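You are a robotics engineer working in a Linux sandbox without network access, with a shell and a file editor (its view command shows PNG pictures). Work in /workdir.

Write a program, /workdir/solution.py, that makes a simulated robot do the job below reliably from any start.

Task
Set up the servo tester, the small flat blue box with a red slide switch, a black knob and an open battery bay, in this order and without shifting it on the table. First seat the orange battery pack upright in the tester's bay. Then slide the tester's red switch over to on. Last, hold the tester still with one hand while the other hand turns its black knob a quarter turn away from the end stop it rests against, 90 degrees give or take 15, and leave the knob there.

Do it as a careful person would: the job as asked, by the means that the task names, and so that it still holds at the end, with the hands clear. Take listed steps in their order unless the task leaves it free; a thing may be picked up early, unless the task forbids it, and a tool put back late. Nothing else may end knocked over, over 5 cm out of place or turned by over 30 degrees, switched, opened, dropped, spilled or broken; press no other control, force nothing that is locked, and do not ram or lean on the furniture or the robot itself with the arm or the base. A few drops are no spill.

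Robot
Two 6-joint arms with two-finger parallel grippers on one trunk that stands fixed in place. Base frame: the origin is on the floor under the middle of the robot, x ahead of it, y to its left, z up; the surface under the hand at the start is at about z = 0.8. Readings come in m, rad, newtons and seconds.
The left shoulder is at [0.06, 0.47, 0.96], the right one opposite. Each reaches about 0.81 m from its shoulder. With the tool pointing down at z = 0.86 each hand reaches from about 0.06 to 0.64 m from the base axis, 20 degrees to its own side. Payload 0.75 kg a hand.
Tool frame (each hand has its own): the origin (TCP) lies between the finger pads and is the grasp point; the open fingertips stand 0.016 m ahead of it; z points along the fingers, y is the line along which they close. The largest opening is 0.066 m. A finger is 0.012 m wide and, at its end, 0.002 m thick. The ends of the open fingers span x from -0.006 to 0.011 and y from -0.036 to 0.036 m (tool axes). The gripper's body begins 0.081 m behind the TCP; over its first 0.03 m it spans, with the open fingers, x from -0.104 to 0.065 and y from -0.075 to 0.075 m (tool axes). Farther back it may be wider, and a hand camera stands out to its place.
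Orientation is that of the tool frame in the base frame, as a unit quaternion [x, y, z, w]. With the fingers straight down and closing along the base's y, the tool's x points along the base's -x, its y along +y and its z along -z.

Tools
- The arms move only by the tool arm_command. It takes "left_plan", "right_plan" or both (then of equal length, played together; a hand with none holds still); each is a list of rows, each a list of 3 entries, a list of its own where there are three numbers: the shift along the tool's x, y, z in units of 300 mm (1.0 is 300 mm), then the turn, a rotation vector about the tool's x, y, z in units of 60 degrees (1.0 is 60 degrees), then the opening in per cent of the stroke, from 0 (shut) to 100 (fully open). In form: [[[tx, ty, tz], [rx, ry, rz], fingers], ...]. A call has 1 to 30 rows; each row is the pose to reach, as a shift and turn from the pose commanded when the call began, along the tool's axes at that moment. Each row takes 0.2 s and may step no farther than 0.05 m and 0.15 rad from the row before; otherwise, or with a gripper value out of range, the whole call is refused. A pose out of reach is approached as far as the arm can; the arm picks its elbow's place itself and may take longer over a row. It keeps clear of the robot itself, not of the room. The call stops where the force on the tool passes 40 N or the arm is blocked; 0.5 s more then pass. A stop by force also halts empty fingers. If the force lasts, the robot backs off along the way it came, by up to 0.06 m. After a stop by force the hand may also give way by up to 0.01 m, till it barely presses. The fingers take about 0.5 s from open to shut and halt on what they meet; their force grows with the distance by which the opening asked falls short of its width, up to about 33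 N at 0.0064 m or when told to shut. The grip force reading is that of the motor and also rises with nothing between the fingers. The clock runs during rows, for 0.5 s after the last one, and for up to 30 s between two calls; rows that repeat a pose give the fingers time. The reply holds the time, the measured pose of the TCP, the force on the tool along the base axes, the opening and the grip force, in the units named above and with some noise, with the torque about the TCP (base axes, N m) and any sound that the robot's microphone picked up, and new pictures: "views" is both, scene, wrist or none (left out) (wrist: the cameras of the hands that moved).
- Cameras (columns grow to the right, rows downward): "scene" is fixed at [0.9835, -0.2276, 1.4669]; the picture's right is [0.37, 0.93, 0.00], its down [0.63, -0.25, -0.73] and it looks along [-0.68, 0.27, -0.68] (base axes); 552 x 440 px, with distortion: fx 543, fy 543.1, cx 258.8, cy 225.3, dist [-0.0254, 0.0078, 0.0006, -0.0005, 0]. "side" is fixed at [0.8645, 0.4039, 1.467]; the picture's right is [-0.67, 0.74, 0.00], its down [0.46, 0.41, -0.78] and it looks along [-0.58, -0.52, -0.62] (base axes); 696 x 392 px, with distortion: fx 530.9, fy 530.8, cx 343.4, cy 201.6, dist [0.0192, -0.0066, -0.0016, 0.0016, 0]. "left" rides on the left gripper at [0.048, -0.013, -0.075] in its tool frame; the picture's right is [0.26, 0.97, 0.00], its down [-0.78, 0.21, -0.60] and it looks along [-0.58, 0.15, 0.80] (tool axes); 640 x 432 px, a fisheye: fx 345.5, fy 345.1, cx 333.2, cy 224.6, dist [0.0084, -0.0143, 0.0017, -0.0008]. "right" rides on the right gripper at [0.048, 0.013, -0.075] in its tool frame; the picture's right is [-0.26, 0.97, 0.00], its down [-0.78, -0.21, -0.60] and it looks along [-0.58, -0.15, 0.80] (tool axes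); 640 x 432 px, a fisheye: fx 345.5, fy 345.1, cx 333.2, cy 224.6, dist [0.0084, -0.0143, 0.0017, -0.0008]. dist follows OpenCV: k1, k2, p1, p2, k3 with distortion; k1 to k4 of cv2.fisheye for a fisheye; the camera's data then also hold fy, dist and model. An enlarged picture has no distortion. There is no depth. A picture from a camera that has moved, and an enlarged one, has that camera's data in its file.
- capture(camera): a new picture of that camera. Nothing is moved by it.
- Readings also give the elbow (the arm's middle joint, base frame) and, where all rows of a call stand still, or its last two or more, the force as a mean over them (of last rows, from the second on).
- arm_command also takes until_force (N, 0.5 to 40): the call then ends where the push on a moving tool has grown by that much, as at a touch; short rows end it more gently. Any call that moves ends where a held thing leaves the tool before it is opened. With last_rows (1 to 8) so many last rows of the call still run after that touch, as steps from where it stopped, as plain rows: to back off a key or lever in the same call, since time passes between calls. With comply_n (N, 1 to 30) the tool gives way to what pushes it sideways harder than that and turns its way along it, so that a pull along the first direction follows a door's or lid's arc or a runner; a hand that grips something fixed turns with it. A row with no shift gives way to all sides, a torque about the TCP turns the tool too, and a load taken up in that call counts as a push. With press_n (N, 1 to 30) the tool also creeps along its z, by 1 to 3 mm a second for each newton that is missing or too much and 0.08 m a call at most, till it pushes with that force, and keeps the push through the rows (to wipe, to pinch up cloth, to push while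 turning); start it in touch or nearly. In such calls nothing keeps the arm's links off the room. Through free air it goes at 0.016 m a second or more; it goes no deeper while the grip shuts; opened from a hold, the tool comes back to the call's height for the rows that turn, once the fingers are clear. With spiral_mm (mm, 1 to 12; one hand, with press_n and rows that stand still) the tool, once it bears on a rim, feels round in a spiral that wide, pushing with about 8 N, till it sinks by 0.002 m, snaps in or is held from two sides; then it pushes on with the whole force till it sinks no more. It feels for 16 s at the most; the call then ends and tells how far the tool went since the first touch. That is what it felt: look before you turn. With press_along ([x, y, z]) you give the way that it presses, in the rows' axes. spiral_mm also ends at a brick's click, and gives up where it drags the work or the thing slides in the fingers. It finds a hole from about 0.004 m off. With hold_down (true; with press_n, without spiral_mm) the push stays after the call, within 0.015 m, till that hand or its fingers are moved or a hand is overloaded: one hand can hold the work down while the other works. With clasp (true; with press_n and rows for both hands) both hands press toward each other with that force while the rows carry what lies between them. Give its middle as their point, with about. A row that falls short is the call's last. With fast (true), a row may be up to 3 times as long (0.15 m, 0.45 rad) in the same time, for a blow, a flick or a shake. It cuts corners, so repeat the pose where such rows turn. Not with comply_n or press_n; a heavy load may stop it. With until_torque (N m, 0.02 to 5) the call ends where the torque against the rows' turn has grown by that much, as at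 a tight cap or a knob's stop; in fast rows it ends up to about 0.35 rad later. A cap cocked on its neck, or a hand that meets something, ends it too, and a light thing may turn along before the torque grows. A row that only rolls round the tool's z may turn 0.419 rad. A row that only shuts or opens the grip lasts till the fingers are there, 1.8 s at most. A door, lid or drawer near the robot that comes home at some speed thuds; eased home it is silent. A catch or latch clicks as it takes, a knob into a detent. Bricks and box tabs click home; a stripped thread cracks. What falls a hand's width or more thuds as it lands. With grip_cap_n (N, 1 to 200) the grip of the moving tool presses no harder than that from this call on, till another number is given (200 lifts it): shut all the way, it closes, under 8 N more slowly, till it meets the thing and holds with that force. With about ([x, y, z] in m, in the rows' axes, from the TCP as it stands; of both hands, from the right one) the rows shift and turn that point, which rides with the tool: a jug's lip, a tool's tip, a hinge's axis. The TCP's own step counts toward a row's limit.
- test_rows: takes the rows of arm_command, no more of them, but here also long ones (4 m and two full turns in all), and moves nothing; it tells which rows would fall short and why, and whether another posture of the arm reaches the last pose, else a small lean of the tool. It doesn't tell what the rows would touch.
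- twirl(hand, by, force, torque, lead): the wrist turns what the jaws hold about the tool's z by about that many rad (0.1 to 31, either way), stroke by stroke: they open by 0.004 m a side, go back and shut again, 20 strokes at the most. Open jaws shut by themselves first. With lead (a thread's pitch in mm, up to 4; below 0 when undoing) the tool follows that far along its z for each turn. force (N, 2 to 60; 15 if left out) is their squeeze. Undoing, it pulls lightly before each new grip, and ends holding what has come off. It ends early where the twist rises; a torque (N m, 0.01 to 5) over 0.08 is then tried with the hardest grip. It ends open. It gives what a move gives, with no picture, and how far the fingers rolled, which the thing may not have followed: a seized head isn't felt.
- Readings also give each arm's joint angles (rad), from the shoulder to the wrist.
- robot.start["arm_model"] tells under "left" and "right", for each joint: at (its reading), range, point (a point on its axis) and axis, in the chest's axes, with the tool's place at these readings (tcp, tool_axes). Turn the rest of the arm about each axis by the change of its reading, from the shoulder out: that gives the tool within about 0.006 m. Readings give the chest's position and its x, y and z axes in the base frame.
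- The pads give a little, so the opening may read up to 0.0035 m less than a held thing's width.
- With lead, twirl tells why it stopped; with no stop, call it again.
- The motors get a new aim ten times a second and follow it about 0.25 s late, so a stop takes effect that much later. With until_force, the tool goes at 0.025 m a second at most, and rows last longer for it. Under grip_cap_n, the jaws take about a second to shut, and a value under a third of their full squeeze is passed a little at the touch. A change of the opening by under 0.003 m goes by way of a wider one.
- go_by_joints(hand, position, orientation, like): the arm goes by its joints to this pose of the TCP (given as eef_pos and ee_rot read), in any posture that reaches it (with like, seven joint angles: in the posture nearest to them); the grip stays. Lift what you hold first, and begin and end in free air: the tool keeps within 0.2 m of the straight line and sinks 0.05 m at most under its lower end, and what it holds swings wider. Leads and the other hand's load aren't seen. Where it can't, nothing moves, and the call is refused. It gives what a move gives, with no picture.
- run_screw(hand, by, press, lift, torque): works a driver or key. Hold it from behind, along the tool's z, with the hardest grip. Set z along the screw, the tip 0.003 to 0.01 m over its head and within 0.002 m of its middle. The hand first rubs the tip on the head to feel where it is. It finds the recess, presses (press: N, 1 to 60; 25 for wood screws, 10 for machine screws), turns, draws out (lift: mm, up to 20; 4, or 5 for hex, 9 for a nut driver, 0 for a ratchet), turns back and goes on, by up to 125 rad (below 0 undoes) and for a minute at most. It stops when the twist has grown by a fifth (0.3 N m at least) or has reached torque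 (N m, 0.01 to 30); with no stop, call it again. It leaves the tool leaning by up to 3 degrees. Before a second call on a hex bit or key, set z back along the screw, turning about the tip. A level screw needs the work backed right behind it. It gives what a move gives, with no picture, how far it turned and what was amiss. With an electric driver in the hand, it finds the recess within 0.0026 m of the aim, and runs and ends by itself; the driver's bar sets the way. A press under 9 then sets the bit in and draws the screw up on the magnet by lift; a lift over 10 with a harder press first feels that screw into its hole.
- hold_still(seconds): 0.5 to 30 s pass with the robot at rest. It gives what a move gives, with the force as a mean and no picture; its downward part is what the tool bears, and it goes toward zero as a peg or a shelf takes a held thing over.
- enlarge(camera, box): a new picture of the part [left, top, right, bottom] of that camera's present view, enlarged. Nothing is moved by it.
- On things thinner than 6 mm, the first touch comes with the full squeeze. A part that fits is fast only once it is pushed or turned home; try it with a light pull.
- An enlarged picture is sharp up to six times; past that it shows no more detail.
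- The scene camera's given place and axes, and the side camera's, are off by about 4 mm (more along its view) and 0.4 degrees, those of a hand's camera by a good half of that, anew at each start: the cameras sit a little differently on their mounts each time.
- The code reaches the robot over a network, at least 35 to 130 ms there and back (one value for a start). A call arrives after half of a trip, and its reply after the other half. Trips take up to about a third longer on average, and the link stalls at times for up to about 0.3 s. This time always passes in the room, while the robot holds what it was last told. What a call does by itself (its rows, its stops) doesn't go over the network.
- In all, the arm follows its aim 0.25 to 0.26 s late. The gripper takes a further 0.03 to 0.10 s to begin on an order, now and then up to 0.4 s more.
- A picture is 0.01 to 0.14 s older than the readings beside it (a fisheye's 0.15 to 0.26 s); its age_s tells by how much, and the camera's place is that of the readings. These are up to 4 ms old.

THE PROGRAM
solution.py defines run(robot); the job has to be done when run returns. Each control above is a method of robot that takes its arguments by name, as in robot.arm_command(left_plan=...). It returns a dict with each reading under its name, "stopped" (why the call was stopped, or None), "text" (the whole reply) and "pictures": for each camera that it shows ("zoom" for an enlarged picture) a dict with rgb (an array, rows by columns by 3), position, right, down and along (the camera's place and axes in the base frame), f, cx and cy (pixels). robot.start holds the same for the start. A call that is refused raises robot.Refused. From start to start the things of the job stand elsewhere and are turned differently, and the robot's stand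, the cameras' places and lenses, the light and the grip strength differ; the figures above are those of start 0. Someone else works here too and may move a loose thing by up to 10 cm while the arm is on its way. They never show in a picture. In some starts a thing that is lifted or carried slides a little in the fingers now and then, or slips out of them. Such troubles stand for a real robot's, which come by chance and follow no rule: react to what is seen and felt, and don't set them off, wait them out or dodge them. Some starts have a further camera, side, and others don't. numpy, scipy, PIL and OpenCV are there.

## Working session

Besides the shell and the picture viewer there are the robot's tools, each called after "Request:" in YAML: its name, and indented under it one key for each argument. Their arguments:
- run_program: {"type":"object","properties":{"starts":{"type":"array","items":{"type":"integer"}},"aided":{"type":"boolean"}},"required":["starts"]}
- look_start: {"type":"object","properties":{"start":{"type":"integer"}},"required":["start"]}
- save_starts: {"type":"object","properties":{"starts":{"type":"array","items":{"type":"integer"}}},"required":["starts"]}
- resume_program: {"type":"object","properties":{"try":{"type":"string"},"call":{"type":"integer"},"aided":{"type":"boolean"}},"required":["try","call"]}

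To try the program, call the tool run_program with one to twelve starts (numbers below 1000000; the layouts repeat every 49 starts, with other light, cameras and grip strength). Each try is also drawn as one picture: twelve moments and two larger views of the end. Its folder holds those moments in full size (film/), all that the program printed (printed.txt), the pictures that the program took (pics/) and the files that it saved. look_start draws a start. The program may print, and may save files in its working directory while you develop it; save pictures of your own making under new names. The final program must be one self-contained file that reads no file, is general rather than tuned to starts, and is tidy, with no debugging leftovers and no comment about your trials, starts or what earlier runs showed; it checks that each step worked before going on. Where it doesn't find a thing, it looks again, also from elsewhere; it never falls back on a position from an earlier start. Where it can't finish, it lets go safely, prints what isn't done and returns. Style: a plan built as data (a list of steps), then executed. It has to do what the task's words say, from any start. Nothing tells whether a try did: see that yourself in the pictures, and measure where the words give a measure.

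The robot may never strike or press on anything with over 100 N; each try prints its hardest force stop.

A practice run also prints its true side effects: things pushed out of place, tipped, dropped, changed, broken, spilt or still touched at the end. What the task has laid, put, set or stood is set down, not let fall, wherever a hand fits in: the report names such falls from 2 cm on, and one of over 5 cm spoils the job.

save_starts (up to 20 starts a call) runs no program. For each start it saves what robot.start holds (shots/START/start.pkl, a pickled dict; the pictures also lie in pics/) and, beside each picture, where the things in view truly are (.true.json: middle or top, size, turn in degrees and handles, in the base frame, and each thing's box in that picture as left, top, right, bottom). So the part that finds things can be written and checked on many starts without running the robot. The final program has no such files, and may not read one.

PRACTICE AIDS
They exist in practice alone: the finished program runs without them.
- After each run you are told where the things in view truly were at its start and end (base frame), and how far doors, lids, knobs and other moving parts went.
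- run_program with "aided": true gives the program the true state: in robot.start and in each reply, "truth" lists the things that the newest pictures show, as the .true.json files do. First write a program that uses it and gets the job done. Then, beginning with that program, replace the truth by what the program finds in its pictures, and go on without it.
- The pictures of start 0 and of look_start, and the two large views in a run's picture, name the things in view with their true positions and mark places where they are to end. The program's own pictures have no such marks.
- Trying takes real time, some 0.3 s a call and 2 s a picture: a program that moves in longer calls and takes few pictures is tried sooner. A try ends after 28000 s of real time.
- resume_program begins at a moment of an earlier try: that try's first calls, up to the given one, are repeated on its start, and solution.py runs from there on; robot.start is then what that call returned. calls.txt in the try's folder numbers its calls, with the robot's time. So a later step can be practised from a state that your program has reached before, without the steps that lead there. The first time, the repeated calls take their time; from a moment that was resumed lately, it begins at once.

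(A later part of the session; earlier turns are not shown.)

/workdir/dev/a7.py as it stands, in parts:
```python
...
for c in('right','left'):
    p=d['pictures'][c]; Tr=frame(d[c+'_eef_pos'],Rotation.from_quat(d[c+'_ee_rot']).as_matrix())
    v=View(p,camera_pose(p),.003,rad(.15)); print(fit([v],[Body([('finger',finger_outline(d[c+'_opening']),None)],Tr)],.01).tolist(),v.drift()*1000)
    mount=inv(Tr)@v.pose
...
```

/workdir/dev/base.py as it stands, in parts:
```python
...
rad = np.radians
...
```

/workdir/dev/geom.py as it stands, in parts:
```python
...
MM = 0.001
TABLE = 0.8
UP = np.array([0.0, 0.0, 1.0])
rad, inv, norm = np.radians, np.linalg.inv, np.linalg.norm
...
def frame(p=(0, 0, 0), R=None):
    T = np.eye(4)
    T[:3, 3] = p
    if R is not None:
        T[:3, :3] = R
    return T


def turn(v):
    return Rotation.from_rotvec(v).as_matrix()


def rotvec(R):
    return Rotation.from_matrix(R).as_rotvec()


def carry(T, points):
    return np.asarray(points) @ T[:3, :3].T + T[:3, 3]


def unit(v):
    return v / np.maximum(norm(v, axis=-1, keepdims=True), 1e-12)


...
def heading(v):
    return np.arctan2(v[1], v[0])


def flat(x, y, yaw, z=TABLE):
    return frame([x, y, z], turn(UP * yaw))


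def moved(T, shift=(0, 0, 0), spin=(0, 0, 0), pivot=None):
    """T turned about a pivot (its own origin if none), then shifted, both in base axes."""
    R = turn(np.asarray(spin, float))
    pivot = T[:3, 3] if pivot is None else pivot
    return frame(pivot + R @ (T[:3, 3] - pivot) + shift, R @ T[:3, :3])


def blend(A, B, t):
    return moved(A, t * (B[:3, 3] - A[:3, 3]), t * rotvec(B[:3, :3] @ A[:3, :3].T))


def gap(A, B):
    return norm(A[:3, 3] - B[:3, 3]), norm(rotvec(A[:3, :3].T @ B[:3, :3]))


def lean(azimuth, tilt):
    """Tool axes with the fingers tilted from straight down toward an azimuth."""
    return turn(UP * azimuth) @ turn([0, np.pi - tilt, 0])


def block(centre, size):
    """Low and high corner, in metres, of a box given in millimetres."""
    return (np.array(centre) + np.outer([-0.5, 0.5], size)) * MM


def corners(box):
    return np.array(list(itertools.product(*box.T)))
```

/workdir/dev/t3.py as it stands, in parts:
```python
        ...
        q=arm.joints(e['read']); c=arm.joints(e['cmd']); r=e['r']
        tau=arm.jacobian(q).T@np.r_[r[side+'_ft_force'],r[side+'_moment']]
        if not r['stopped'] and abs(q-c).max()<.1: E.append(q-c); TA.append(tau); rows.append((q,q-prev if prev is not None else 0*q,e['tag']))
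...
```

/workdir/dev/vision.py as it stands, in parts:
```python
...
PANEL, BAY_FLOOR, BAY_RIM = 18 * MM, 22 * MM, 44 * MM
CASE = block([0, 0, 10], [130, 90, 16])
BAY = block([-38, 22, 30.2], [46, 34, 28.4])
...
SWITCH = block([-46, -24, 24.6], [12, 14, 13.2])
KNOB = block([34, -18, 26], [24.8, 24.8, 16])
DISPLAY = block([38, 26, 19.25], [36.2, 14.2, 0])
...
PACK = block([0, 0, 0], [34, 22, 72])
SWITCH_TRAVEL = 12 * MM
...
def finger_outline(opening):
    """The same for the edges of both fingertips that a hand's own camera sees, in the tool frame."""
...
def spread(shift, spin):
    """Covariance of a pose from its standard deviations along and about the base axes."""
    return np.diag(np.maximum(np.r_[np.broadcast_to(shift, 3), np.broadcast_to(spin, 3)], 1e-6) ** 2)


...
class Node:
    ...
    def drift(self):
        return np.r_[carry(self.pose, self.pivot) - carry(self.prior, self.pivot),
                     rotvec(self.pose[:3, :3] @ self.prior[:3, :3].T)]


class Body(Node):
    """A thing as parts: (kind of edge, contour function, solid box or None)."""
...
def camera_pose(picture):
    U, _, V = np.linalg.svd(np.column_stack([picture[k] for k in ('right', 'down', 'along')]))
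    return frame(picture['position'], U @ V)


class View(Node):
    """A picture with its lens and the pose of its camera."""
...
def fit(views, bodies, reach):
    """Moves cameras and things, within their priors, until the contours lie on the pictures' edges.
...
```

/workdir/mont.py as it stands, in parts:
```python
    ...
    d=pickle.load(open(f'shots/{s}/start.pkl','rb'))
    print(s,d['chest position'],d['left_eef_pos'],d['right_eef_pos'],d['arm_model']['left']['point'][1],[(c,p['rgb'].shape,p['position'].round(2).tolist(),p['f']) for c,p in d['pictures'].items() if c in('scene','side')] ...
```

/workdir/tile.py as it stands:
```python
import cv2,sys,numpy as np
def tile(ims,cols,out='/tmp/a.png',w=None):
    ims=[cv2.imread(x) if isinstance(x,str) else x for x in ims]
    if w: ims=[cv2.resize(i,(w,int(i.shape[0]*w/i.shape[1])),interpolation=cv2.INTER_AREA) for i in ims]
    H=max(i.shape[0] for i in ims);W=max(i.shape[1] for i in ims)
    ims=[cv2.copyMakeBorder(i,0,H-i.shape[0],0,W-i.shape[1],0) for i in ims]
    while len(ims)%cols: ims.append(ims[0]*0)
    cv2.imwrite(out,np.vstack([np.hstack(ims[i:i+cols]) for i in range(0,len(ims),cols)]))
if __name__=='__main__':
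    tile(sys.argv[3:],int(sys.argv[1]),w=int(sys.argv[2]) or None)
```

```bash
cd /workdir/dev; cat > t_spot.py <<'E'
from dbg import *
from plan import *
import time
L=json.load(open('../layouts.json'))
for s in (sys.argv[1:] or L):
    l=L[s]; d=pickle.load(open(f'../shots/{s}/start.pkl','rb')); o=s; t0=time.time()
    for c in('scene','side'):
        if c not in d['pictures']: continue
        v=View(d['pictures'][c],camera_pose(d['pictures'][c]))
        o+=' | '+c
        for name,spot,key,per in(('T',spot_tester,'t',2*np.pi),('B',spot_pack,'b',np.pi)):
            R=sorted([r for r in spot(v) if r[1] is not None],key=lambda r:-r[0])
            if not R: o+=' %s none'%name; continue
            P=R[0][1]; o+=' %s %.2f(%.2f) %3.0fmm %3.0fdeg%s'%(name,R[0][0],R[1][0] if len(R)>1 else 0,norm(P[:2,3]-l[key][:2])*1e3,np.degrees((heading(P[:,0])-rad(l[key][2])+per/2)%per-per/2),'' if P[2,2]>.9 else ' LYING')
    print(o,'%.1fs'%(time.time()-t0),flush=True)
E
OMP_NUM_THREADS=1 python3 t_spot.py
```

```text
0 | scene T 0.78(0.00)   4mm  -2deg B 0.92(0.00)   3mm  -5deg | side T 0.72(0.00)   4mm  -2deg B 0.85(0.00)   5mm  -5deg 0.6s
1 | scene T 0.67(0.00)   7mm   1deg B 0.92(0.00)   7mm   2deg | side T 0.82(0.00)   2mm   1deg B 0.92(0.00)   3mm   2deg 0.6s
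2 | scene T 0.80(0.00)   7mm   1deg B 0.85(0.00)   7mm   2deg | side T 0.62(0.00)   6mm   1deg B 1.00(0.42)   9mm   2deg 0.7s
3 | scene T 0.67(0.00)   5mm   1deg B 0.85(0.00)   5mm   1deg | side T 0.74(0.00)   8mm   1deg B 0.92(0.00)   8mm -19deg 0.6s
4 | scene T 0.71(0.00)   6mm  -3deg B 0.92(0.00)   6mm   3deg | side T 0.87(0.00)   4mm   3deg B 0.85(0.00)   5mm  -7deg 0.6s
5 | scene T 0.63(0.00)   3mm  -2deg B 0.81(0.38)   2mm -29deg | side T 0.49(0.00)   5mm   4deg B 0.92(0.35)   4mm   1deg 0.7s
6 | scene T 0.68(0.00)  10mm  -3deg B 0.85(0.00)   5mm  -7deg | side T 0.65(0.00)   5mm  -3deg B 1.00(0.00)   5mm  -7deg 0.6s
7 | scene T 0.77(0.00)   6mm  -0deg B 0.85(0.00)   9mm -35deg | side T 0.78(0.00)   3mm  -0deg B 1.00(0.00)   3mm  -5deg 0.6s
8 | scene T 0.63(0.00)   4mm   2deg B 0.73(0.00)   3mm -21deg | side T 0.84(0.00)   7mm   2deg B 0.88(0.00)   8mm -11deg 0.6s
9 | scene T 0.53(0.00)   8mm  -3deg B 0.81(0.42)   4mm -12deg | side T 0.64(0.00)   4mm  -3deg B 0.88(0.00)   6mm  18deg 0.7s
10 | scene T 0.75(0.00)  10mm  -1deg B 0.81(0.00)   8mm  -9deg | side T 0.71(0.00)   3mm  -1deg B 0.88(0.00)   4mm  -9deg 0.7s
11 | scene T 0.74(0.00)   6mm   2deg B 0.88(0.42)   2mm   8deg | side T 0.55(0.00)   2mm   2deg B 0.92(0.46)   6mm  -2deg 0.9s
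12 | scene T 0.71(0.00)   1mm  -1deg B 0.77(0.00)   2mm  15deg | side T 0.76(0.00)   3mm  -1deg B 0.92(0.00)   7mm -15deg 0.7s
13 | scene T 0.75(0.00)  13mm   2deg B 1.00(0.00)  13mm  -9deg | side T 0.77(0.00)   7mm   2deg B 0.88(0.00)   3mm   1deg 0.6s
14 | scene T 0.83(0.00)   5mm  -1deg B 0.85(0.00)   7mm   6deg | side T 0.68(0.00)   9mm  -1deg B 0.85(0.00)   3mm  -4deg 0.6s
15 | scene T 0.75(0.00)  12mm   0deg B 0.81(0.00)   8mm  -8deg | side T 0.63(0.00)   4mm   0deg B 0.81(0.00)   3mm   2deg 0.6s
16 | scene T 0.86(0.00)   8mm  -1deg B 0.88(0.00)   8mm   0deg | side T 0.71(0.00)   2mm  -1deg B 0.88(0.00)   5mm -10deg 0.6s
17 | scene T 0.68(0.00)   5mm   0deg B 0.81(0.00)   2mm   0deg | side T 0.83(0.00)   3mm   0deg B 0.88(0.00)   4mm   0deg 0.6s
18 | scene T 0.69(0.00)   9mm  -2deg B 0.81(0.00)   9mm  -2deg | side T 0.66(0.00)   1mm  -2deg B 0.88(0.00)   4mm   8deg 0.6s
19 | scene T 0.79(0.00)   6mm  -1deg B 0.92(0.42)   6mm  14deg | side T 0.74(0.00)   5mm  -1deg B 0.92(0.31)   4mm -16deg 0.7s
20 | scene T 0.74(0.00)   7mm   0deg B 0.85(0.46)   2mm   2deg | side T 0.81(0.00)   1mm   0deg B 0.88(0.38)   3mm  -8deg 0.7s
21 | scene T 0.73(0.00)   8mm  -3deg B 0.88(0.00)  14mm   0deg | side T 0.60(0.00)   9mm  -3deg B 0.73(0.35)   8mm   0deg 0.7s
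22 | scene T 0.76(0.00)   6mm  -2deg B 1.00(0.00)   7mm -14deg | side T 0.59(0.00)   8mm  -2deg B 0.85(0.00)   7mm -14deg 0.6s
23 | scene T 0.72(0.00)   9mm   1deg B 0.88(0.00)   4mm -14deg | side T 0.62(0.00)   6mm   1deg B 0.92(0.00)   6mm  -4deg 0.6s
24 | scene T 0.79(0.00)  13mm   1deg B 0.92(0.38)  13mm  -2deg | side T 0.73(0.00)   0mm   1deg B 0.77(0.46)   2mm   8deg 0.8s
25 | scene T 0.65(0.00)   6mm  -0deg B 1.00(0.00)   2mm  -8deg | side T 0.53(0.00)  10mm  -0deg B 0.92(0.00)   6mm   2deg 0.7s
26 | scene T 0.79(0.00)   7mm  -1deg B 0.96(0.00)   8mm   7deg | side T 0.66(0.00)   1mm  -1deg B 0.88(0.00)   3mm  -3deg 0.6s
27 | scene T 0.55(0.00)   6mm   1deg B 0.73(0.69)   9mm  -2deg | side T 0.72(0.00)   3mm   1deg B 1.00(0.00)   3mm  -2deg 0.7s
28 | scene T 0.81(0.00)  10mm   1deg B 0.81(0.00)   4mm  18deg | side T 0.78(0.00)   5mm   1deg B 0.88(0.00)   7mm -12deg 0.6s
29 | scene T 0.82(0.00)  10mm   2deg B 0.92(0.00)   7mm  13deg | side T 0.68(0.00)   2mm   2deg B 0.85(0.00)   2mm  -7deg 0.7s
30 | scene T 0.76(0.00)   2mm   2deg B 0.77(0.00)   2mm   1deg | side T 0.64(0.00)   6mm   2deg B 0.85(0.00)   7mm -19deg 0.6s
31 | scene T 0.77(0.00)   4mm  -1deg B 0.77(0.00)   5mm  -7deg | side T 0.80(0.00)   4mm  -1deg B 0.88(0.00)   6mm  -7deg 0.6s
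32 | scene T 0.54(0.00)  14mm  -2deg B 1.00(0.00)  22mm   8deg | side T 0.81(0.00)  12mm  -2deg B 0.77(0.00)   5mm  -2deg 0.6s
33 | scene T 0.48(0.00)  15mm  -1deg B 1.00(0.00)   7mm -11deg LYING | side T 0.62(0.00)   5mm  -1deg B 0.92(0.00)   3mm  -1deg 0.7s
34 | scene T 0.73(0.00)   7mm   3deg B 0.88(0.00)   4mm   2deg | side T 0.62(0.00)   5mm   3deg B 0.88(0.42)   4mm  12deg 0.7s
35 | scene T 0.75(0.00)   8mm   2deg B 0.85(0.00)   8mm -10deg | side T 0.79(0.00)   9mm   2deg B 0.92(0.00)  10mm   0deg 0.6s
36 | scene T 0.76(0.00)   7mm  -1deg B 1.00(0.00)   8mm   6deg | side T 0.78(0.00)   4mm  -1deg B 0.92(0.00)   2mm   6deg 0.6s
37 | scene T 0.65(0.00)   3mm  -3deg B 0.81(0.38)   5mm  -3deg | side T 0.81(0.00)   7mm   3deg B 0.85(0.00)   9mm   7deg 0.7s
38 | scene T 0.59(0.00)  11mm  -1deg B 1.00(0.31)   9mm -13deg | side T 0.63(0.00)  10mm  -1deg B 0.88(0.00)   7mm -23deg 0.7s
39 | scene T 0.86(0.00)  12mm  -0deg B 0.88(0.00)   6mm  -6deg | side T 0.81(0.00)  10mm  -0deg B 0.85(0.00)  11mm  14deg 0.6s
```

```bash
cd /workdir/dev; cat > arm.py <<'E'
from vision import *
# ------------------------------------------------------------------ one arm

STROKE = 66 * MM
PAD = np.array([3.5, 0, 10]) * MM           # middle of the finger pads, in the tool frame
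TIP = np.array([3.5, 0, 16.3]) * MM         # middle and half size of the shut fingertips' end
TIP_HALF = np.array([4.8, 2.9, 0]) * MM
SAFE_HEIGHT = TABLE + 0.125                 # above this a hand, with or without the battery, clears everything
# Reading less command of each joint while its angle grows (first row) and while it shrinks.
JOINT_LAG = np.array([[-2, 7, 2, -2, -3, -2], [2, 46, 14, 2, 3, 2]]) * 1e-3
JOINT_STIFFNESS = np.array([136, 136, 136, 40, 40, 40])


class Trouble(Exception):
    """A step cannot go on as it was planned."""


def hand_shape(side, opening):
    """The gripper as spheres in the tool frame, from the fingertips back: rows of x, y, z and radius."""
    rows = []
    for z in (14.4, 9, 3, -5, -15, -28, -44, -64):
        back = 16.3 - z
        half = min(1.45 + 0.205 * back, 15)
        xs = np.linspace(max(-1.3 - 0.356 * back, -25) + half, 8.3 + 0.21 * back - half, 2 + (z > 5))
        rows += [(x, sign * (opening / 2 / MM + half), z, 1.2 * half) for x in xs for sign in (-1, 1)]
    rows += [(x, y, -96, 16.5) for x in (-14, 14) for y in np.linspace(-64, 64, 7)]
    rows += [(0, 0, z, 32) for z in (-130, -165, -200)]
    rows += [(-50, 0, -128, 20), (-90, 0, -120, 31), (54, 14.5 if side == 'right' else -14.5, -83, 15)]
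    return np.array(rows) * MM


def placed(poses, shape):
    return shape[:, :3] @ np.swapaxes(poses[..., :3, :3], -1, -2) + poses[..., None, :3, 3]


def raised(poses, height):
    return frame(UP * height) @ poses


def clearance(poses, shape, obstacles):
    """Least distance of the shape, at each pose, from the obstacles: pairs of a pose and a box."""
    result = np.full(poses.shape[:-2], np.inf)
    for pose, box in obstacles:
        beyond = np.abs(placed(inv(pose) @ poses, shape) - box.mean(0)) - (box[1] - box[0]) / 2
        distance = np.sqrt((np.maximum(beyond, 0) ** 2) @ np.ones(3))
        result = np.minimum(result, (distance - shape[:, 3]).min(-1))
    return result


def line(start, goal, step=25 * MM):
    """Poses along a straight move, closer together toward its ends."""
    distance, angle = gap(start, goal)
    count = int(1.5 * max(distance / step, angle / 0.11) + min(distance / (5 * MM), 2)) + 2
    return [blend(start, goal, s) for s in (1 - np.cos(np.linspace(0, np.pi, count + 1)[1:])) / 2]


class Linkage:
    """Kinematics in six angles: waist, shoulder, elbow bend, forearm roll, wrist pitch, wrist roll.

    The bias holds an offset for each angle, a shift of the whole arm and a turn of the tool."""

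    def __init__(self, start, side):
        model = start['arm_model'][side]
        points = np.array(model['point'])
        self.side = side
        self.shoulder = points[1] + np.round(start['chest position'], 3)
        self.upper, self.fore = norm(points[3] - points[1]), norm(points[5] - points[3])
        self.hand = norm(model['tcp'] - points[5])
        self.bias = np.zeros(12)

    def wrist(self, poses):
        return poses[..., :3, 3] - self.hand * self.flange(poses)[..., 2] - self.shoulder - self.bias[6:9]

    def flange(self, poses):
        return poses[..., :3, :3] @ turn(-self.bias[9:])

    def joints(self, poses):
        w = self.wrist(poses)
        d, out = norm(w, axis=-1), unit(w * [1, 1, 0])
        bend = np.arccos(np.clip((d * d - self.upper ** 2 - self.fore ** 2) / (2 * self.upper * self.fore), -1, 1))
        lift = np.arccos(w[..., 2] / d) - np.arcsin(np.clip(self.fore * np.sin(bend) / d, -1, 1))
        c, s = np.cos(lift + bend)[..., None], np.sin(lift + bend)[..., None]
        M = np.stack([c * out - s * UP, np.cross(UP, out), s * out + c * UP], -2) @ self.flange(poses)
        return np.stack([np.arctan2(w[..., 1], w[..., 0]), lift, bend, np.arctan2(M[..., 1, 2], M[..., 0, 2]),
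                         np.arccos(np.clip(M[..., 2, 2], -1, 1)), np.arctan2(M[..., 2, 1], -M[..., 2, 0])],
                        -1) - self.bias[:6]

    def forward(self, q):
        q = q + self.bias[:6]
        upper = turn(UP * q[0]) @ turn([0, q[1], 0])
        fore = upper @ turn([0, q[2], 0])
        R = fore @ Rotation.from_euler('ZYZ', q[3:]).as_matrix()
        reach = self.upper * upper[:, 2] + self.fore * fore[:, 2] + self.hand * R[:, 2]
        return frame(self.shoulder + self.bias[6:9] + reach, R @ turn(self.bias[9:]))

    def jacobian(self, q):
        T = self.forward(q)
        nudged = [self.forward(q + step) for step in np.eye(6) * 1e-5]
        return np.array([np.r_[U[:3, 3] - T[:3, 3], rotvec(U[:3, :3] @ T[:3, :3].T)] for U in nudged]).T / 1e-5

    def outward(self, point):
        return heading(point - self.shoulder)

    def strain(self, poses):
        """How awkward each pose is for the arm; infinite near a joint's end or a straight joint."""
        _, lift, bend, roll, pitch, spin = np.moveaxis(self.joints(poses), -1, 0)
        tilt = np.arccos(np.clip(-poses[..., 2, 2], -1, 1))
        fine = (lift < 1.36) & (bend > 0.4) & (bend < 2.6) & (np.abs(roll) < 1.7)
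        fine &= (pitch > 0.3) & (pitch < 2.05) & (np.abs(spin) < 2.75)
        cost = (tilt ** 2 + 8 * np.maximum(0.9 - bend, 0) ** 2 + 40 * np.maximum(lift - 1.25, 0) ** 2
                + 6 * np.maximum(0.6 - pitch, 0) ** 2 + 0.03 * spin ** 2)
        return np.where(fine, cost, np.inf)

    def drawn_in(self, pose):
        """The pose, drawn toward the shoulder as far as it takes to keep the elbow well bent."""
        w = self.wrist(pose)
        excess = norm(w[:2]) - np.sqrt((0.93 * (self.upper + self.fore)) ** 2 - w[2] ** 2)
        return moved(pose, -max(excess, 0) * unit(w * [1, 1, 0]))

    def vantage(self, pose):
        """Where the hand's camera overlooks what the fingers touch at the pose."""
        return self.drawn_in(raised(pose, 30 * MM) @ frame([0, 0, -60 * MM]))

    def aloft(self, pose):
        shape = hand_shape(self.side, STROKE)
        lack = SAFE_HEIGHT - (placed(pose, shape)[:, 2] - shape[:, 3]).min()
        return self.drawn_in(raised(pose, lack)) if lack > 0 else pose

    def route(self, start, goal):
        """Poses that lead up from the start, across by the joints and down to the goal."""
        first, last = self.aloft(start), self.aloft(goal)
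        a, b = self.joints(first), self.joints(last)
        distance, angle = gap(first, last)
        count = int(1.25 * max(distance / 0.04, angle / 0.12, np.abs(b - a).max() / 0.14)) + 2
        s = np.linspace(0, 1, count + 1)[1:]
        across = [self.aloft(self.forward(a + k * (b - a))) for k in s - 0.1 * np.sin(2 * np.pi * s)]
        return line(start, first) * (first is not start) + across + line(last, goal) * (last is not goal)

    @property
    def home(self):
        place = np.array([0.33, 0.76 * self.shoulder[1], 1.02])
        return frame(place, lean(self.outward(place), rad(10)))

    def spheres(self, poses, opening):
        """Hand and forearm at each pose, as rows of x, y, z and radius in the base frame."""
        shape, q = hand_shape(self.side, opening), self.joints(poses)
        wrist = self.shoulder + self.wrist(poses)
        slope = (q[..., 1] + q[..., 2])[..., None]
        back = -np.sin(slope) * unit(self.wrist(poses) * [1, 1, 0]) - np.cos(slope) * UP
        forearm = wrist[..., None, :] + back[..., None, :] * np.array([[0.05], [0.1], [0.15]])
        centres = np.concatenate([placed(poses, shape), forearm], -2)
        radii = np.broadcast_to(np.r_[shape[:, 3], [35 * MM] * 3], centres.shape[:-1])
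        return np.concatenate([centres, radii[..., None]], -1)


class Arm(Linkage):
    """Moves one arm precisely: it learns the joints' friction from the readings and their bias from its camera."""

    def __init__(self, robot, side, readings):
        super().__init__(robot.start, side)
        self.robot, self.readings = robot, readings
        self.plain = Linkage(robot.start, side)
        self.doubt = np.diag(np.repeat([0.012, 0.03, 9 * MM, 0.004], [2, 4, 3, 3]) ** 2)
        self.lag = JOINT_LAG.copy()
        self.aim, self.grip = None, STROKE
        picture = robot.start['pictures'][side]
        view = View(picture, camera_pose(picture), spread(3 * MM, rad(0.15)))
        fit([view], [Body([('finger', finger_outline(self.opening), None)], self.read)], 10 * MM)
        self.mount = inv(self.read) @ view.pose

    @property
    def read(self):
        return frame(self.readings[self.side + '_eef_pos'],
                     Rotation.from_quat(self.readings[self.side + '_ee_rot']).as_matrix())

    @property
    def q(self):
        return self.plain.joints(self.read)

    @property
    def pose(self):
        return self.forward(self.q)

    @property
    def opening(self):
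        return self.readings[self.side + '_opening']

    def bias_effect(self):
        return np.c_[self.jacobian(self.q), block_diag(np.eye(3), self.pose[:3, :3])]

    def view(self):
        """A new picture of the hand's camera, placed as well as the arm's bias is known."""
        picture = self.robot.capture(camera=self.side)['pictures'][self.side]
        self.doubt[6:, 6:] += spread(0.5 * MM, 0.003)
        effect = self.bias_effect()
        return View(picture, self.pose @ self.mount, effect @ self.doubt @ effect.T, self.pose[:3, 3])

    def learn(self, view):
        """Kalman update of the bias from a fitted view of this hand's camera."""
        gain = self.doubt @ self.bias_effect().T @ inv(view.prior_doubt)
        self.bias += gain @ view.drift()
        self.doubt += gain @ (view.doubt - view.prior_doubt) @ gain.T
        self.bias[6:9] += (view.pose @ inv(self.mount) - self.pose)[:3, 3]

    def take_aim(self):
        """Makes the commanded pose a known one, near where the arm stands."""
        self.aim = self.q - self.lag.mean(0)
        pose = self.plain.forward(self.aim)
        self.readings.update(self.robot.go_by_joints(
            hand=self.side, position=pose[:3, 3].tolist(),
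            orientation=Rotation.from_matrix(pose[:3, :3]).as_quat().tolist()))

    def send(self, aims, **options):
        """Commands the joint angles one after the other; tells whether all went through without a stop."""
        rows, at = [], self.aim
        for aim in aims:
            distance, angle = gap(self.plain.forward(at), self.plain.forward(aim))
            count = int(max(distance / 0.046, angle / 0.138, np.abs(aim - at).max() / 0.2)) + 1
            rows += [at + (aim - at) * (k + 1) / count for k in range(count)]
            at = aim
        for batch in np.array_split(rows, (len(rows) + 29) // 30):
            steps = [inv(self.plain.forward(self.aim)) @ self.plain.forward(aim) for aim in batch]
            plan = [[(D[:3, 3] / 0.3).tolist(), (rotvec(D[:3, :3]) / rad(60)).tolist(), 100 * self.grip / STROKE]
                    for D in steps]
            reply = self.robot.arm_command(**{self.side + '_plan': plan}, **options)
            self.readings.update(reply)
            if reply['stopped'] or 'reach' in reply['text']: note('   !!', self.side, reply['stopped'], [l for l in reply['text'].split('\n') if 'reach' in l])  #DBG
            self.aim = self.q if reply['stopped'] else batch[-1]
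            if reply['stopped']:
                return False
        return True

    def follow(self, poses, free=True, extra=np.zeros(6)):
        """Runs through the poses with each joint led by its friction, then eases the lead so that nothing creeps.

        What a move through free air misses by is learnt as the joints' lag."""
        middle, half = self.lag.mean(0), (self.lag[1] - self.lag[0]) / 2
        aims, at, way = [], self.q, np.zeros(6)
        for q in self.joints(np.array(poses)):
            before, way = way, np.where(np.abs(q - at) > 4e-4, np.sign(q - at), way)
            if np.abs((way - before) * half).max() > 5e-3:
                aims.append(at - middle + way * half + extra)
            aims.append(q - middle + way * half + extra)
            at = q
        done = self.send(aims + aims[-1:] * 2 + [at - middle + extra])
        if done and free:
            self.lag += np.clip(self.q - at, -0.02, 0.02) * [way > 0, way < 0]
            self.lag[1] = np.maximum(self.lag[1], self.lag[0] + 1e-3)
        note('   %5.1f %s n%2d way %s miss %s mm %s lag %s' % (self.readings['clock'], self.side[0], len(aims), ''.join('-0+'[int(w) + 1] for w in way), np.round((self.q - at) * 1e3).astype(int), np.round((self.pose - poses[-1])[:3, 3] * 1e3, 1), np.round(self.lag * 1e3).astype(int).T.tolist()))  #DBG
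        return done

    def move(self, goal, within=1.0, tries=5):
        """Goes straight to the goal and corrects until the fingertips are within so many metres of it."""
        for _ in range(tries):
            if self.follow(line(self.pose, goal)) and self.miss(goal) < within:
                break

    def miss(self, goal):
        return norm(carry(self.pose, TIP) - carry(goal, TIP))

    def travel(self, goal):
        if self.aim is None:
            self.take_aim()
        for _ in range(4):
            if self.follow(self.route(self.pose, goal)) and self.miss(goal) < 15 * MM:
                return
            self.take_aim()
        raise Trouble(f'the {self.side} hand does not get where it should')

    def set_grip(self, opening, force=200):
        self.grip = min(opening, STROKE)
        self.send([self.aim] * 2, grip_cap_n=force)

    def lead(self, force):
        """How far each joint's command must run ahead for the hand to press down with the force."""
        return self.jacobian(self.q)[2] * -force / JOINT_STIFFNESS

    def press(self, force):
        """Leans down on what is just under the hand, and stays so."""
        start = self.q - self.lag.mean(0)
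        start[1] = self.q[1] - self.lag[0, 1]
        self.send([start + self.lead(force) * s for s in (0, 0.2, 0.4, 0.6, 0.8, 1, 1)])
        note('   press', self.side, 'lead', np.round(self.lead(force) * 1e3), 'e', np.round((self.q - self.aim) * 1e3), self.readings[self.side + '_ft_force'])  #DBG

    def ease(self):
        """Takes off whatever the arm presses with."""
        self.send([self.q - self.lag.mean(0)])
E
cat > plan.py <<'E'
from arm import *
# ------------------------------------------------------------------ choosing grasps and touches

LEAD = block([0, 36, 36], [20, 44, 38])     # where the plugged-in lead arches over the case
SWITCH_ON = SWITCH + [SWITCH_TRAVEL, 0, 0]
FIXTURES = [(np.eye(4), block([500, 0, 750], [2000, 2000, 100])), (np.eye(4), block([0, 0, 860], [420, 1300, 110]))]
SEAT = frame([BAY.mean(0)[0], BAY.mean(0)[1], BAY_FLOOR + PACK[1, 2]])
SEATED = PACK + SEAT[:3, 3]
KNOB_GRIP = np.r_[KNOB.mean(0)[:2], 28.5 * MM]
PACK_GRIP = np.array([0, 0, 21 * MM])
KNOB_OPENING, PACK_OPENING = 35 * MM, 48 * MM
HOVER = 20 * MM
SHORT = 2.5 * MM                            # a press begins this far above what it presses on
APART = 12 * MM                             # least room between the two arms

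Carry = namedtuple('Carry', 'arm grasp width goal')
Turn = namedtuple('Turn', 'arm start stroke holder hold')


def tool_at(point, axes, tool_point=PAD):
    """Tool poses that put a point of the tool on a point in the room."""
    poses = np.tile(np.eye(4), np.broadcast_shapes(np.shape(point)[:-1], axes.shape[:-2]) + (1, 1))
    poses[..., :3, :3], poses[..., :3, 3] = axes, point - (axes @ np.asarray(tool_point)[..., None])[..., 0]
    return poses


def obstacles_on(tester, *boxes):
    return [(tester, box) for box in (LEAD, *boxes)] + FIXTURES


def pose_cost(arm, poses, opening, obstacles, wanted, least=2 * MM):
    """Strain at the poses and just above them, plus a price for scant room."""
    cost = np.maximum(arm.strain(poses), arm.strain(raised(poses, HOVER)))
    live = np.isfinite(cost)
    room = clearance(poses[live], hand_shape(arm.side, opening), obstacles)
    cost[live] += np.where(room < least, np.inf, 3 * np.maximum(1 - room / wanted, 0) ** 2)
    return cost


def entry(arm, pose):
    """Poses on the hand's way from its vantage to just above the pose."""
    return np.array([blend(arm.vantage(pose), raised(pose, HOVER), s) for s in np.linspace(0, 1, 5)])


def can_enter(arm, pose, opening, tester):
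    way = np.concatenate([[arm.aloft(arm.vantage(pose))], entry(arm, pose), [raised(pose, HOVER / 2)]])
    room = clearance(way, hand_shape(arm.side, opening), [(tester, SEATED), (tester, LEAD)])
    return room[:2].min() > 12 * MM and room.min() > 0 and np.isfinite(arm.strain(way)).all()


def pack_grasps():
    """Tool poses in the battery's frame, and the width that each grips."""
    axes = np.array([lean(rad(azimuth), rad(tilt)) for azimuth in (0, 90, 180, 270) for tilt in range(-90, 91, 6)])
    return tool_at(PACK_GRIP, axes), np.abs(axes[:, :, 1]) @ (PACK[1] - PACK[0])


def seats(tester):
    return np.array([tester @ SEAT @ frame(R=turn(UP * yaw)) for yaw in (0, np.pi)])


def plan_carry(arms, tester, pack, spots):
    """The first of the fewest, easiest moves that take the battery to its seat, by way of the spots."""
    grasps, widths = pack_grasps()
    rests = [(PACK[1, 2], np.eye(3))]
    if pack[2, 2] < 0.7:
        level = np.abs(pack[2, :3]).argmax()
        rests.append((PACK[1, level], turn([np.pi / 2, 0, 0] if level else [0, np.pi / 2, 0])))
    places = np.array([pack, *seats(tester)] + [frame([x, y, TABLE + height], turn(UP * rad(yaw)) @ R) for x, y in spots
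                                                for height, R in rests for yaw in range(0, 360, 15)])
    obstacles = [(tester, box) for box in (LEAD, BAY, CASE, KNOB, SWITCH)] + FIXTURES[1:]
    cost = np.zeros((len(places), len(arms), len(grasps)))
    for k, arm in enumerate(arms):
        poses = places[:, None] @ grasps
        cost[:, k] = pose_cost(arm, poses, PACK_OPENING, obstacles, 12 * MM, 2 * MM)
        cost[:, k] += np.where(clearance(poses, hand_shape(arm.side, PACK_OPENING), FIXTURES[:1]) < MM, np.inf, 0)
        cost[1:3, k] = np.maximum(cost[1:3, k], arm.strain(raised(poses[1:3], 40 * MM))) * 1.5
    cost = cost.reshape(len(places), -1)
    to_go = np.full(len(places), np.inf)
    to_go[1:3] = 0
    for _ in range(3):
        onward = cost + to_go[:, None]
        to_go[3:] = (cost[3:] + onward.min(0)).min(1) + 2.0
    total = cost[0] + (cost + to_go[:, None])
    place, choice = np.unravel_index(total.argmin(), total.shape)
    if not np.isfinite(total[place, choice]):
        raise Trouble('no hand can bring the battery pack from where it is to the bay')
    k, g = divmod(choice, len(grasps))
    note('carry cost %.1f' % total.min(), describe(arms[k], pack @ grasps[g]), '>', describe(arms[k], places[place] @ grasps[g]), 'width', widths[g], 'seat' if place < 3 else places[place][:2, 3])  #DBG
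    return Carry(arms[k], grasps[g], widths[g], places[place]), place < 3


def touches(arm, points):
    """Tool poses that hold the shut fingertips' lowest edge just over each point, and a price for each lean."""
    azimuth = arm.outward(points.mean(0))
    leans = list(itertools.product(range(-75, 76, 15), (10, 20, 30, 40, 48, 54, 60), (-80, -40, -20, 0, 20, 40, 80)))
    axes = np.array([lean(azimuth + rad(a), rad(tilt)) @ turn(UP * rad(roll)) for a, tilt, roll in leans])
    lowest = TIP + TIP_HALF * np.clip(-4 * axes[:, 2], -1, 1)
    price = np.array([0.3 * (a / 60) ** 2 + 0.3 * (roll / 80) ** 2 for a, _, roll in leans])
    return tool_at(points[:, None] + UP * SHORT, axes, lowest), price


def plan_slide(arms, tester, at):
    """The hand and its pose for pressing on the switch's cap, where it now is, and drawing it to on."""
    top = np.r_[SWITCH.mean(0)[:2], SWITCH[1, 2]]
    options = []
    for arm in arms:
        poses, price = touches(arm, carry(tester, top + np.outer([at, SWITCH_TRAVEL], [1, 0, 0])))
        cost = pose_cost(arm, poses, 0, obstacles_on(tester, BAY, SEATED, KNOB, CASE), 12 * MM).max(0) + price
        options += [(c, arm, pose) for c, pose in zip(cost, poses[0]) if np.isfinite(c)]
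    for cost, arm, pose in sorted(options, key=lambda option: option[0]):
        if can_enter(arm, pose, 0, tester):
            note('slide cost %.1f' % cost, describe(arm, pose))  #DBG
            return arm, pose
    raise Trouble('no hand can reach the switch')


def hold_options(arm, tester):
    """Costs and tool poses, cheapest first, for pressing on the top panel or on a corner of the bay's rim."""
    points = np.array([(x, y, PANEL / MM) for x in np.linspace(-58, 58, 15) for y in np.linspace(-39, 39, 12)]) * MM
    spots, dot = tool_at(carry(tester, points), np.eye(3), np.zeros(3)), np.zeros((1, 4))
    price = 0.3 * ((points[:, :2] / CASE[1, :2]) ** 4).sum(1) + (clearance(spots, dot, [(tester, DISPLAY)]) < 4 * MM)
    free = clearance(spots, dot, obstacles_on(tester, BAY, KNOB, SWITCH_ON)) > 8 * MM
    rim = corners(BAY + np.outer([1, -1], [2.2 * MM, 2.2 * MM, 0]))[1::2]
    poses, lean_price = touches(arm, carry(tester, np.vstack([points[free], rim])))
    cost = pose_cost(arm, poses, 0, obstacles_on(tester, KNOB, SWITCH_ON), 10 * MM, 3 * MM)
    cost += np.r_[price[free], np.full(len(rim), 1.2)][:, None] + lean_price
    poses, cost, shape = poses[np.isfinite(cost)], cost[np.isfinite(cost)], hand_shape(arm.side, 0)
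    room = np.minimum(clearance(poses, shape, [(tester, BAY), (tester, SEATED)]),
                      clearance(poses, shape[12:], [(tester, CASE)]) + 2 * MM)
    cost += np.where(room < 0, np.inf, 1.5 * np.maximum(1 - room / (8 * MM), 0) ** 2)
    order = np.argsort(cost)[:np.isfinite(cost).sum()]
    return cost[order], poses[order]


def swung(pose, pivot, angle, count):
    """Poses from the given one on, turned about an upright axis by up to the angle."""
    return np.array([moved(pose, spin=UP * angle * s, pivot=pivot) for s in np.linspace(0, 1, count)])


def knob_options(arm, tester, angle):
    """Unlike ways, cheapest first, to turn the knob in equal strokes: cost, first pose and angle of a stroke."""
    point, step = carry(tester, KNOB_GRIP), rad(7.5)
    leans = list(itertools.product(range(-24, 53, 4), range(-24, 25, 8)))
    azimuths = arm.outward(point) + np.sign(angle) * step * np.arange(-22, 23)
    grid = tool_at(point, turn(np.outer(azimuths, UP)) @ np.array(
        [[turn([rad(bank), 0, 0]) @ lean(0, rad(tilt))] for tilt, bank in leans]))
    cost = pose_cost(arm, grid, KNOB_OPENING, obstacles_on(tester, BAY, SEATED, SWITCH_ON), 10 * MM)
    cost += [[0.8 * (bank / 16) ** 2] for _, bank in leans]
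    options = []
    for span in (12, 6, 4, 3, 2):
        worst = np.lib.stride_tricks.sliding_window_view(cost, span + 1, 1).max(2)
        worst += 0.7 * (np.ceil(abs(angle) / (span * step) - 0.05) - 1)
        for _ in range(25):
            i, j = np.unravel_index(worst.argmin(), worst.shape)
            if np.isfinite(worst[i, j]):
                options.append((worst[i, j], grid[i, j], np.sign(angle) * span * step))
                worst[np.abs(grid[:, :-span] - grid[i, j]).max((2, 3)) < 0.2] = np.inf
    return sorted(options, key=lambda option: option[0])


def separation(swept, candidates):
    """Least distance between a set of spheres and each of the candidates' sets."""
    swept = swept.reshape(-1, 4)
    distance = cdist(candidates[..., :3].reshape(-1, 3), swept[:, :3]) - swept[:, 3]
    return (distance.min(1).reshape(candidates.shape[:2]) - candidates[..., 3]).min(1)


def plan_turn(arms, tester, angle):
    """The easiest pairing of one hand turning the knob with the other hand holding the tester down."""
    best = np.inf, None
    for arm, other in (arms, arms[::-1]):
        options = knob_options(arm, tester, angle)
        if not options:
            continue
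        hold_cost, holds = hold_options(other, tester)
        if not len(holds):
            continue
        bulk = other.spheres(holds, 0)
        for cost, start, stroke in options:
            if cost + hold_cost[0] > best[0] or not can_enter(arm, start, KNOB_OPENING, tester):
                continue
            arc = swung(start, carry(tester, KNOB_GRIP), stroke, 5)
            way_in = np.concatenate([arm.route(arm.home, arm.vantage(start))[-2::-3], entry(arm, start)[::2]])
            swept = arm.spheres(np.concatenate([arc, raised(arc[::2], HOVER), way_in]), KNOB_OPENING)
            for batch in np.array_split(np.arange(len(holds)), len(holds) // 100 + 1):
                batch = batch[cost + hold_cost[batch] < best[0]]
                if len(batch):
                    batch = batch[separation(swept[[0, 4], -23:], bulk[batch, -23:]) > APART]
                if len(batch):
                    apart = separation(swept, bulk[batch])
                    total = cost + hold_cost[batch] + 4 * np.maximum(1 - apart / (3 * APART), 0) ** 2
                    for k in np.argsort(total):
                        if total[k] < best[0] and apart[k] > APART and can_enter(other, holds[batch[k]], 0, tester):
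                            best = total[k], Turn(arm, start, stroke, other, holds[batch[k]])
    if best[1] is None:
        raise Trouble('the two hands cannot both reach the tester')
    note('turn cost %.1f' % best[0], describe(best[1].arm, best[1].start), round(np.degrees(best[1].stroke)), 'hold', describe(best[1].holder, best[1].hold), np.round(carry(inv(tester) @ best[1].hold, TIP) * 1e3))  #DBG
    return best[1]


def describe(arm, T):  #DBG
    q = arm.joints(T)  #DBG
    return '%s tilt%2.0f bank%3.0f bend%.2f lift%.2f' % (arm.side[0], np.degrees(np.arccos(min(1, -T[2, 2]))), np.degrees(np.arcsin(T[2, 1])), q[2], q[1])  #DBG
E
cat >> geom.py <<'E'


def note(*a):  #DBG
    print(*a, flush=True)  #DBG
E
cat > t_plan.py <<'E'
from dbg import *
from plan import *
import plan,time
L=json.load(open('../layouts.json')); st=pickle.load(open('../shots/0/start.pkl','rb'))
arms=[Linkage(st,s) for s in('left','right')]
out=[]; plan.note=lambda *a:out.append(' '.join(map(str,a)))
for s in (sys.argv[1:] or L):
    l=L[s]; T=flat(*l['t'][:2],rad(l['t'][2])); t0=time.time(); out.clear()
    for f in(lambda:plan_slide(arms,T,0),lambda:plan_turn(arms,T,rad(-90))):
        try: f()
        except Trouble as e: out.append('FAIL')
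    print(s,' | '.join(out),'%.0fs'%(time.time()-t0),flush=True)
E
export OMP_NUM_THREADS=1 OPENBLAS_NUM_THREADS=1; (timeout 550 python3 t_plan.py $(seq 0 19) > /tmp/p1.txt 2>&1 &) ; timeout 550 python3 t_plan.py $(seq 20 39) > /tmp/p2.txt 2>&1; sleep 20; cat /tmp/p1.txt /tmp/p2.txt
```

```text
0 slide cost 0.3 r tilt30 bank  0 bend1.01 lift0.95 | turn cost 5.8 r tilt48 bank  0 bend0.47 lift1.32 -30 hold l tilt60 bank  0 bend0.73 lift1.25 [50. 37. 25.] 0s
1 slide cost 0.9 l tilt48 bank  0 bend0.79 lift1.14 | turn cost 2.0 l tilt37 bank -8 bend1.18 lift0.91 -90 hold r tilt40 bank 24 bend0.84 lift1.10 [-55. -35.  24.] 1s
2 slide cost 0.3 r tilt10 bank  6 bend1.00 lift0.91 | turn cost 3.2 r tilt 8 bank  0 bend0.69 lift1.10 -45 hold l tilt60 bank 34 bend0.95 lift1.15 [56. 37. 25.] 1s
3 slide cost 0.2 r tilt20 bank -7 bend0.91 lift0.97 | turn cost 1.4 r tilt12 bank  0 bend1.26 lift0.79 -90 hold l tilt54 bank-16 bend1.14 lift1.02 [-55. -23.  25.] 2s
4 slide cost 0.8 r tilt30 bank 29 bend0.96 lift0.98 | turn cost 1.7 l tilt28 bank  0 bend1.17 lift0.88 -45 hold r tilt30 bank 19 bend1.09 lift0.93 [-54. -27.  23.] 1s
5 slide cost 0.1 r tilt20 bank  0 bend1.07 lift0.89 | turn cost 2.3 r tilt36 bank  0 bend0.71 lift1.15 -45 hold l tilt30 bank-19 bend1.01 lift0.97 [43. 34. 23.] 1s
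6 slide cost 0.1 l tilt20 bank  7 bend1.46 lift0.67 | turn cost 1.2 r tilt24 bank  0 bend0.97 lift0.97 -90 hold l tilt40 bank-24 bend1.68 lift0.66 [-54. -17.  24.] 4s
7 slide cost 0.1 r tilt20 bank  0 bend1.06 lift0.89 | turn cost 1.2 r tilt12 bank  0 bend1.23 lift0.81 -90 hold l tilt48 bank-29 bend1.05 lift1.03 [-55. -23.  25.] 1s
8 slide cost 0.1 r tilt10 bank  3 bend1.16 lift0.82 | turn cost 1.4 r tilt24 bank  0 bend1.25 lift0.83 -90 hold l tilt40 bank 24 bend1.52 lift0.75 [-54. -27.  24.] 2s
9 slide cost 0.1 r tilt10 bank  3 bend0.92 lift0.96 | turn cost 1.2 r tilt20 bank  0 bend1.04 lift0.93 -90 hold l tilt40 bank 24 bend1.00 lift1.02 [-54. -26.  24.] 2s
10 slide cost 0.1 r tilt20 bank  0 bend1.16 lift0.84 | turn cost 5.1 r tilt32 bank  0 bend0.59 lift1.20 -45 hold l tilt60 bank-59 bend0.59 lift1.33 [44. 38. 23.] 0s
11 slide cost 1.2 r tilt48 bank-47 bend0.83 lift1.12 | turn cost 5.0 r tilt16 bank 16 bend0.85 lift1.02 -45 hold l tilt60 bank 34 bend0.88 lift1.18 [ 57. -36.  25.] 2s
12 slide cost 0.1 l tilt10 bank  3 bend1.25 lift0.78 | turn cost 1.7 l tilt24 bank  0 bend1.66 lift0.60 -90 hold r tilt48 bank 29 bend1.32 lift0.89 [40. 36. 25.] 2s
13 slide cost 1.5 r tilt30 bank-29 bend0.68 lift1.12 | turn cost 4.6 r tilt 9 bank  8 bend0.69 lift1.10 -45 hold l tilt60 bank-34 bend0.73 lift1.25 [ 55. -38.  25.] 1s
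14 slide cost 0.2 l tilt20 bank  7 bend0.91 lift0.97 | turn cost 2.1 r tilt40 bank  0 bend0.83 lift1.10 -45 hold l tilt40 bank-13 bend1.28 lift0.87 [-54. -26.  24.] 2s
15 slide cost 3.0 l tilt60 bank 34 bend0.51 lift1.34 | turn cost 3.2 l tilt40 bank  0 bend0.75 lift1.14 -45 hold r tilt48 bank 47 bend0.76 lift1.18 [-58. -28.  23.] 1s
16 slide cost 0.1 r tilt10 bank  3 bend1.11 lift0.85 | turn cost 1.3 r tilt24 bank  0 bend1.21 lift0.85 -90 hold l tilt40 bank 24 bend1.16 lift0.93 [-54. -19.  24.] 2s
17 slide cost 0.1 r tilt20 bank  7 bend1.48 lift0.66 | turn cost 4.5 r tilt 9 bank  8 bend0.72 lift1.08 -90 hold l tilt60 bank 59 bend0.74 lift1.21 [-59.  34.  50.] 0s
18 slide cost 0.3 r tilt30 bank  0 bend0.91 lift1.00 | turn cost 3.3 r tilt40 bank  0 bend0.80 lift1.12 -45 hold l tilt54 bank-53 bend0.70 lift1.24 [61. 39. 23.] 1s
19 slide cost 0.7 l tilt40 bank  0 bend0.83 lift1.08 | turn cost 1.8 l tilt29 bank  8 bend1.21 lift0.86 -90 hold r tilt48 bank 29 bend0.92 lift1.10 [-56. -35.  25.] 1s
20 slide cost 0.1 r tilt20 bank  0 bend1.00 lift0.92 | turn cost 1.7 r tilt12 bank  0 bend1.11 lift0.88 -90 hold l tilt54 bank-16 bend0.72 lift1.22 [-55. -31.  25.] 0s
21 slide cost 0.3 l tilt30 bank 10 bend1.05 lift0.93 | turn cost 2.0 r tilt32 bank  0 bend0.83 lift1.08 -45 hold l tilt40 bank-13 bend1.19 lift0.92 [-54. -26.  24.] 1s
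22 slide cost 0.3 l tilt20 bank  7 bend1.27 lift0.78 | turn cost 2.6 r tilt40 bank  0 bend0.79 lift1.13 -45 hold l tilt40 bank-24 bend0.80 lift1.12 [61. 36. 24.] 2s
23 slide cost 0.4 l tilt30 bank  0 bend0.79 lift1.06 | turn cost 3.2 r tilt48 bank  0 bend0.54 lift1.28 -45 hold l tilt40 bank  0 bend0.88 lift1.08 [-57.  -7.  24.] 1s
24 slide cost 0.6 l tilt40 bank  0 bend0.82 lift1.08 | turn cost 1.9 r tilt29 bank -8 bend1.01 lift0.97 -90 hold l tilt54 bank  0 bend0.88 lift1.15 [-56. -30.  24.] 1s
25 slide cost 0.1 r tilt10 bank  3 bend1.33 lift0.73 | turn cost 1.2 r tilt18 bank  8 bend1.31 lift0.78 -90 hold l tilt30 bank-19 bend1.05 lift0.95 [-53. -16.  23.] 2s
26 slide cost 0.3 r tilt30 bank  0 bend1.00 lift0.95 | turn cost 2.9 r tilt44 bank  0 bend0.58 lift1.24 -45 hold l tilt30 bank-10 bend0.92 lift1.02 [51. 35. 23.] 1s
27 slide cost 0.2 r tilt20 bank -7 bend1.07 lift0.89 | turn cost 1.5 r tilt 8 bank  0 bend1.35 lift0.74 -90 hold l tilt54 bank-16 bend0.87 lift1.15 [-55. -30.  25.] 1s
28 slide cost 0.5 r tilt20 bank 20 bend1.04 lift0.91 | turn cost 8.7 r tilt24 bank 24 bend0.51 lift1.22 -15 hold l tilt54 bank  0 bend0.67 lift1.25 [48. 37. 24.] 0s
29 slide cost 0.6 r tilt20 bank-20 bend0.86 lift1.01 | turn cost 3.7 r tilt 4 bank  0 bend0.86 lift1.01 -45 hold l tilt54 bank-31 bend0.83 lift1.17 [ 55. -38.  25.] 2s
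30 slide cost 0.1 r tilt20 bank  0 bend1.29 lift0.77 | turn cost 1.2 r tilt16 bank  0 bend1.44 lift0.70 -90 hold l tilt48 bank-29 bend1.33 lift0.89 [-54. -17.  25.] 2s
31 slide cost 0.3 l tilt20 bank  7 bend1.04 lift0.90 | turn cost 3.4 r tilt48 bank  0 bend0.60 lift1.26 -45 hold l tilt40 bank-24 bend0.84 lift1.10 [62. 37. 24.] 1s
32 slide cost 1.9 r tilt60 bank 59 bend0.74 lift1.23 | turn cost 3.2 l tilt45 bank -8 bend0.98 lift1.05 -45 hold r tilt40 bank 24 bend0.82 lift1.11 [-55. -35.  24.] 0s
33 slide cost 0.1 r tilt20 bank  0 bend1.10 lift0.87 | turn cost 1.3 r tilt24 bank  0 bend1.09 lift0.91 -90 hold l tilt40 bank-24 bend1.54 lift0.74 [-54. -25.  24.] 2s
34 slide cost 0.1 r tilt10 bank -3 bend0.95 lift0.94 | turn cost 2.1 r tilt28 bank  0 bend0.84 lift1.06 -45 hold l tilt40 bank-24 bend0.96 lift1.04 [50. 35. 24.] 1s
35 slide cost 0.3 r tilt10 bank  6 bend1.27 lift0.76 | turn cost 2.1 r tilt 4 bank  0 bend0.77 lift1.05 -90 hold l tilt60 bank 34 bend1.15 lift1.05 [56. 37. 25.] 1s
36 slide cost 0.1 r tilt10 bank -3 bend1.12 lift0.85 | turn cost 2.1 r tilt18 bank  8 bend0.67 lift1.12 -90 hold l tilt54 bank  0 bend0.85 lift1.16 [-55. -18.  24.] 0s
37 slide cost 0.3 r tilt30 bank  0 bend1.01 lift0.95 | turn cost 4.2 r tilt37 bank  8 bend0.70 lift1.16 -30 hold l tilt60 bank 34 bend0.99 lift1.12 [-55. -12.  25.] 1s
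38 slide cost 0.2 r tilt20 bank -7 bend1.34 lift0.74 | turn cost 1.5 r tilt 8 bank  8 bend1.52 lift0.65 -90 hold l tilt48 bank-15 bend0.87 lift1.12 [-55. -30.  25.] 2s
39 slide cost 0.4 r tilt10 bank-10 bend1.20 lift0.80 | turn cost 3.7 r tilt 4 bank  0 bend1.36 lift0.73 -45 hold l tilt54 bank 31 bend0.85 lift1.16 [ 57. -36.  25.] 2s
```

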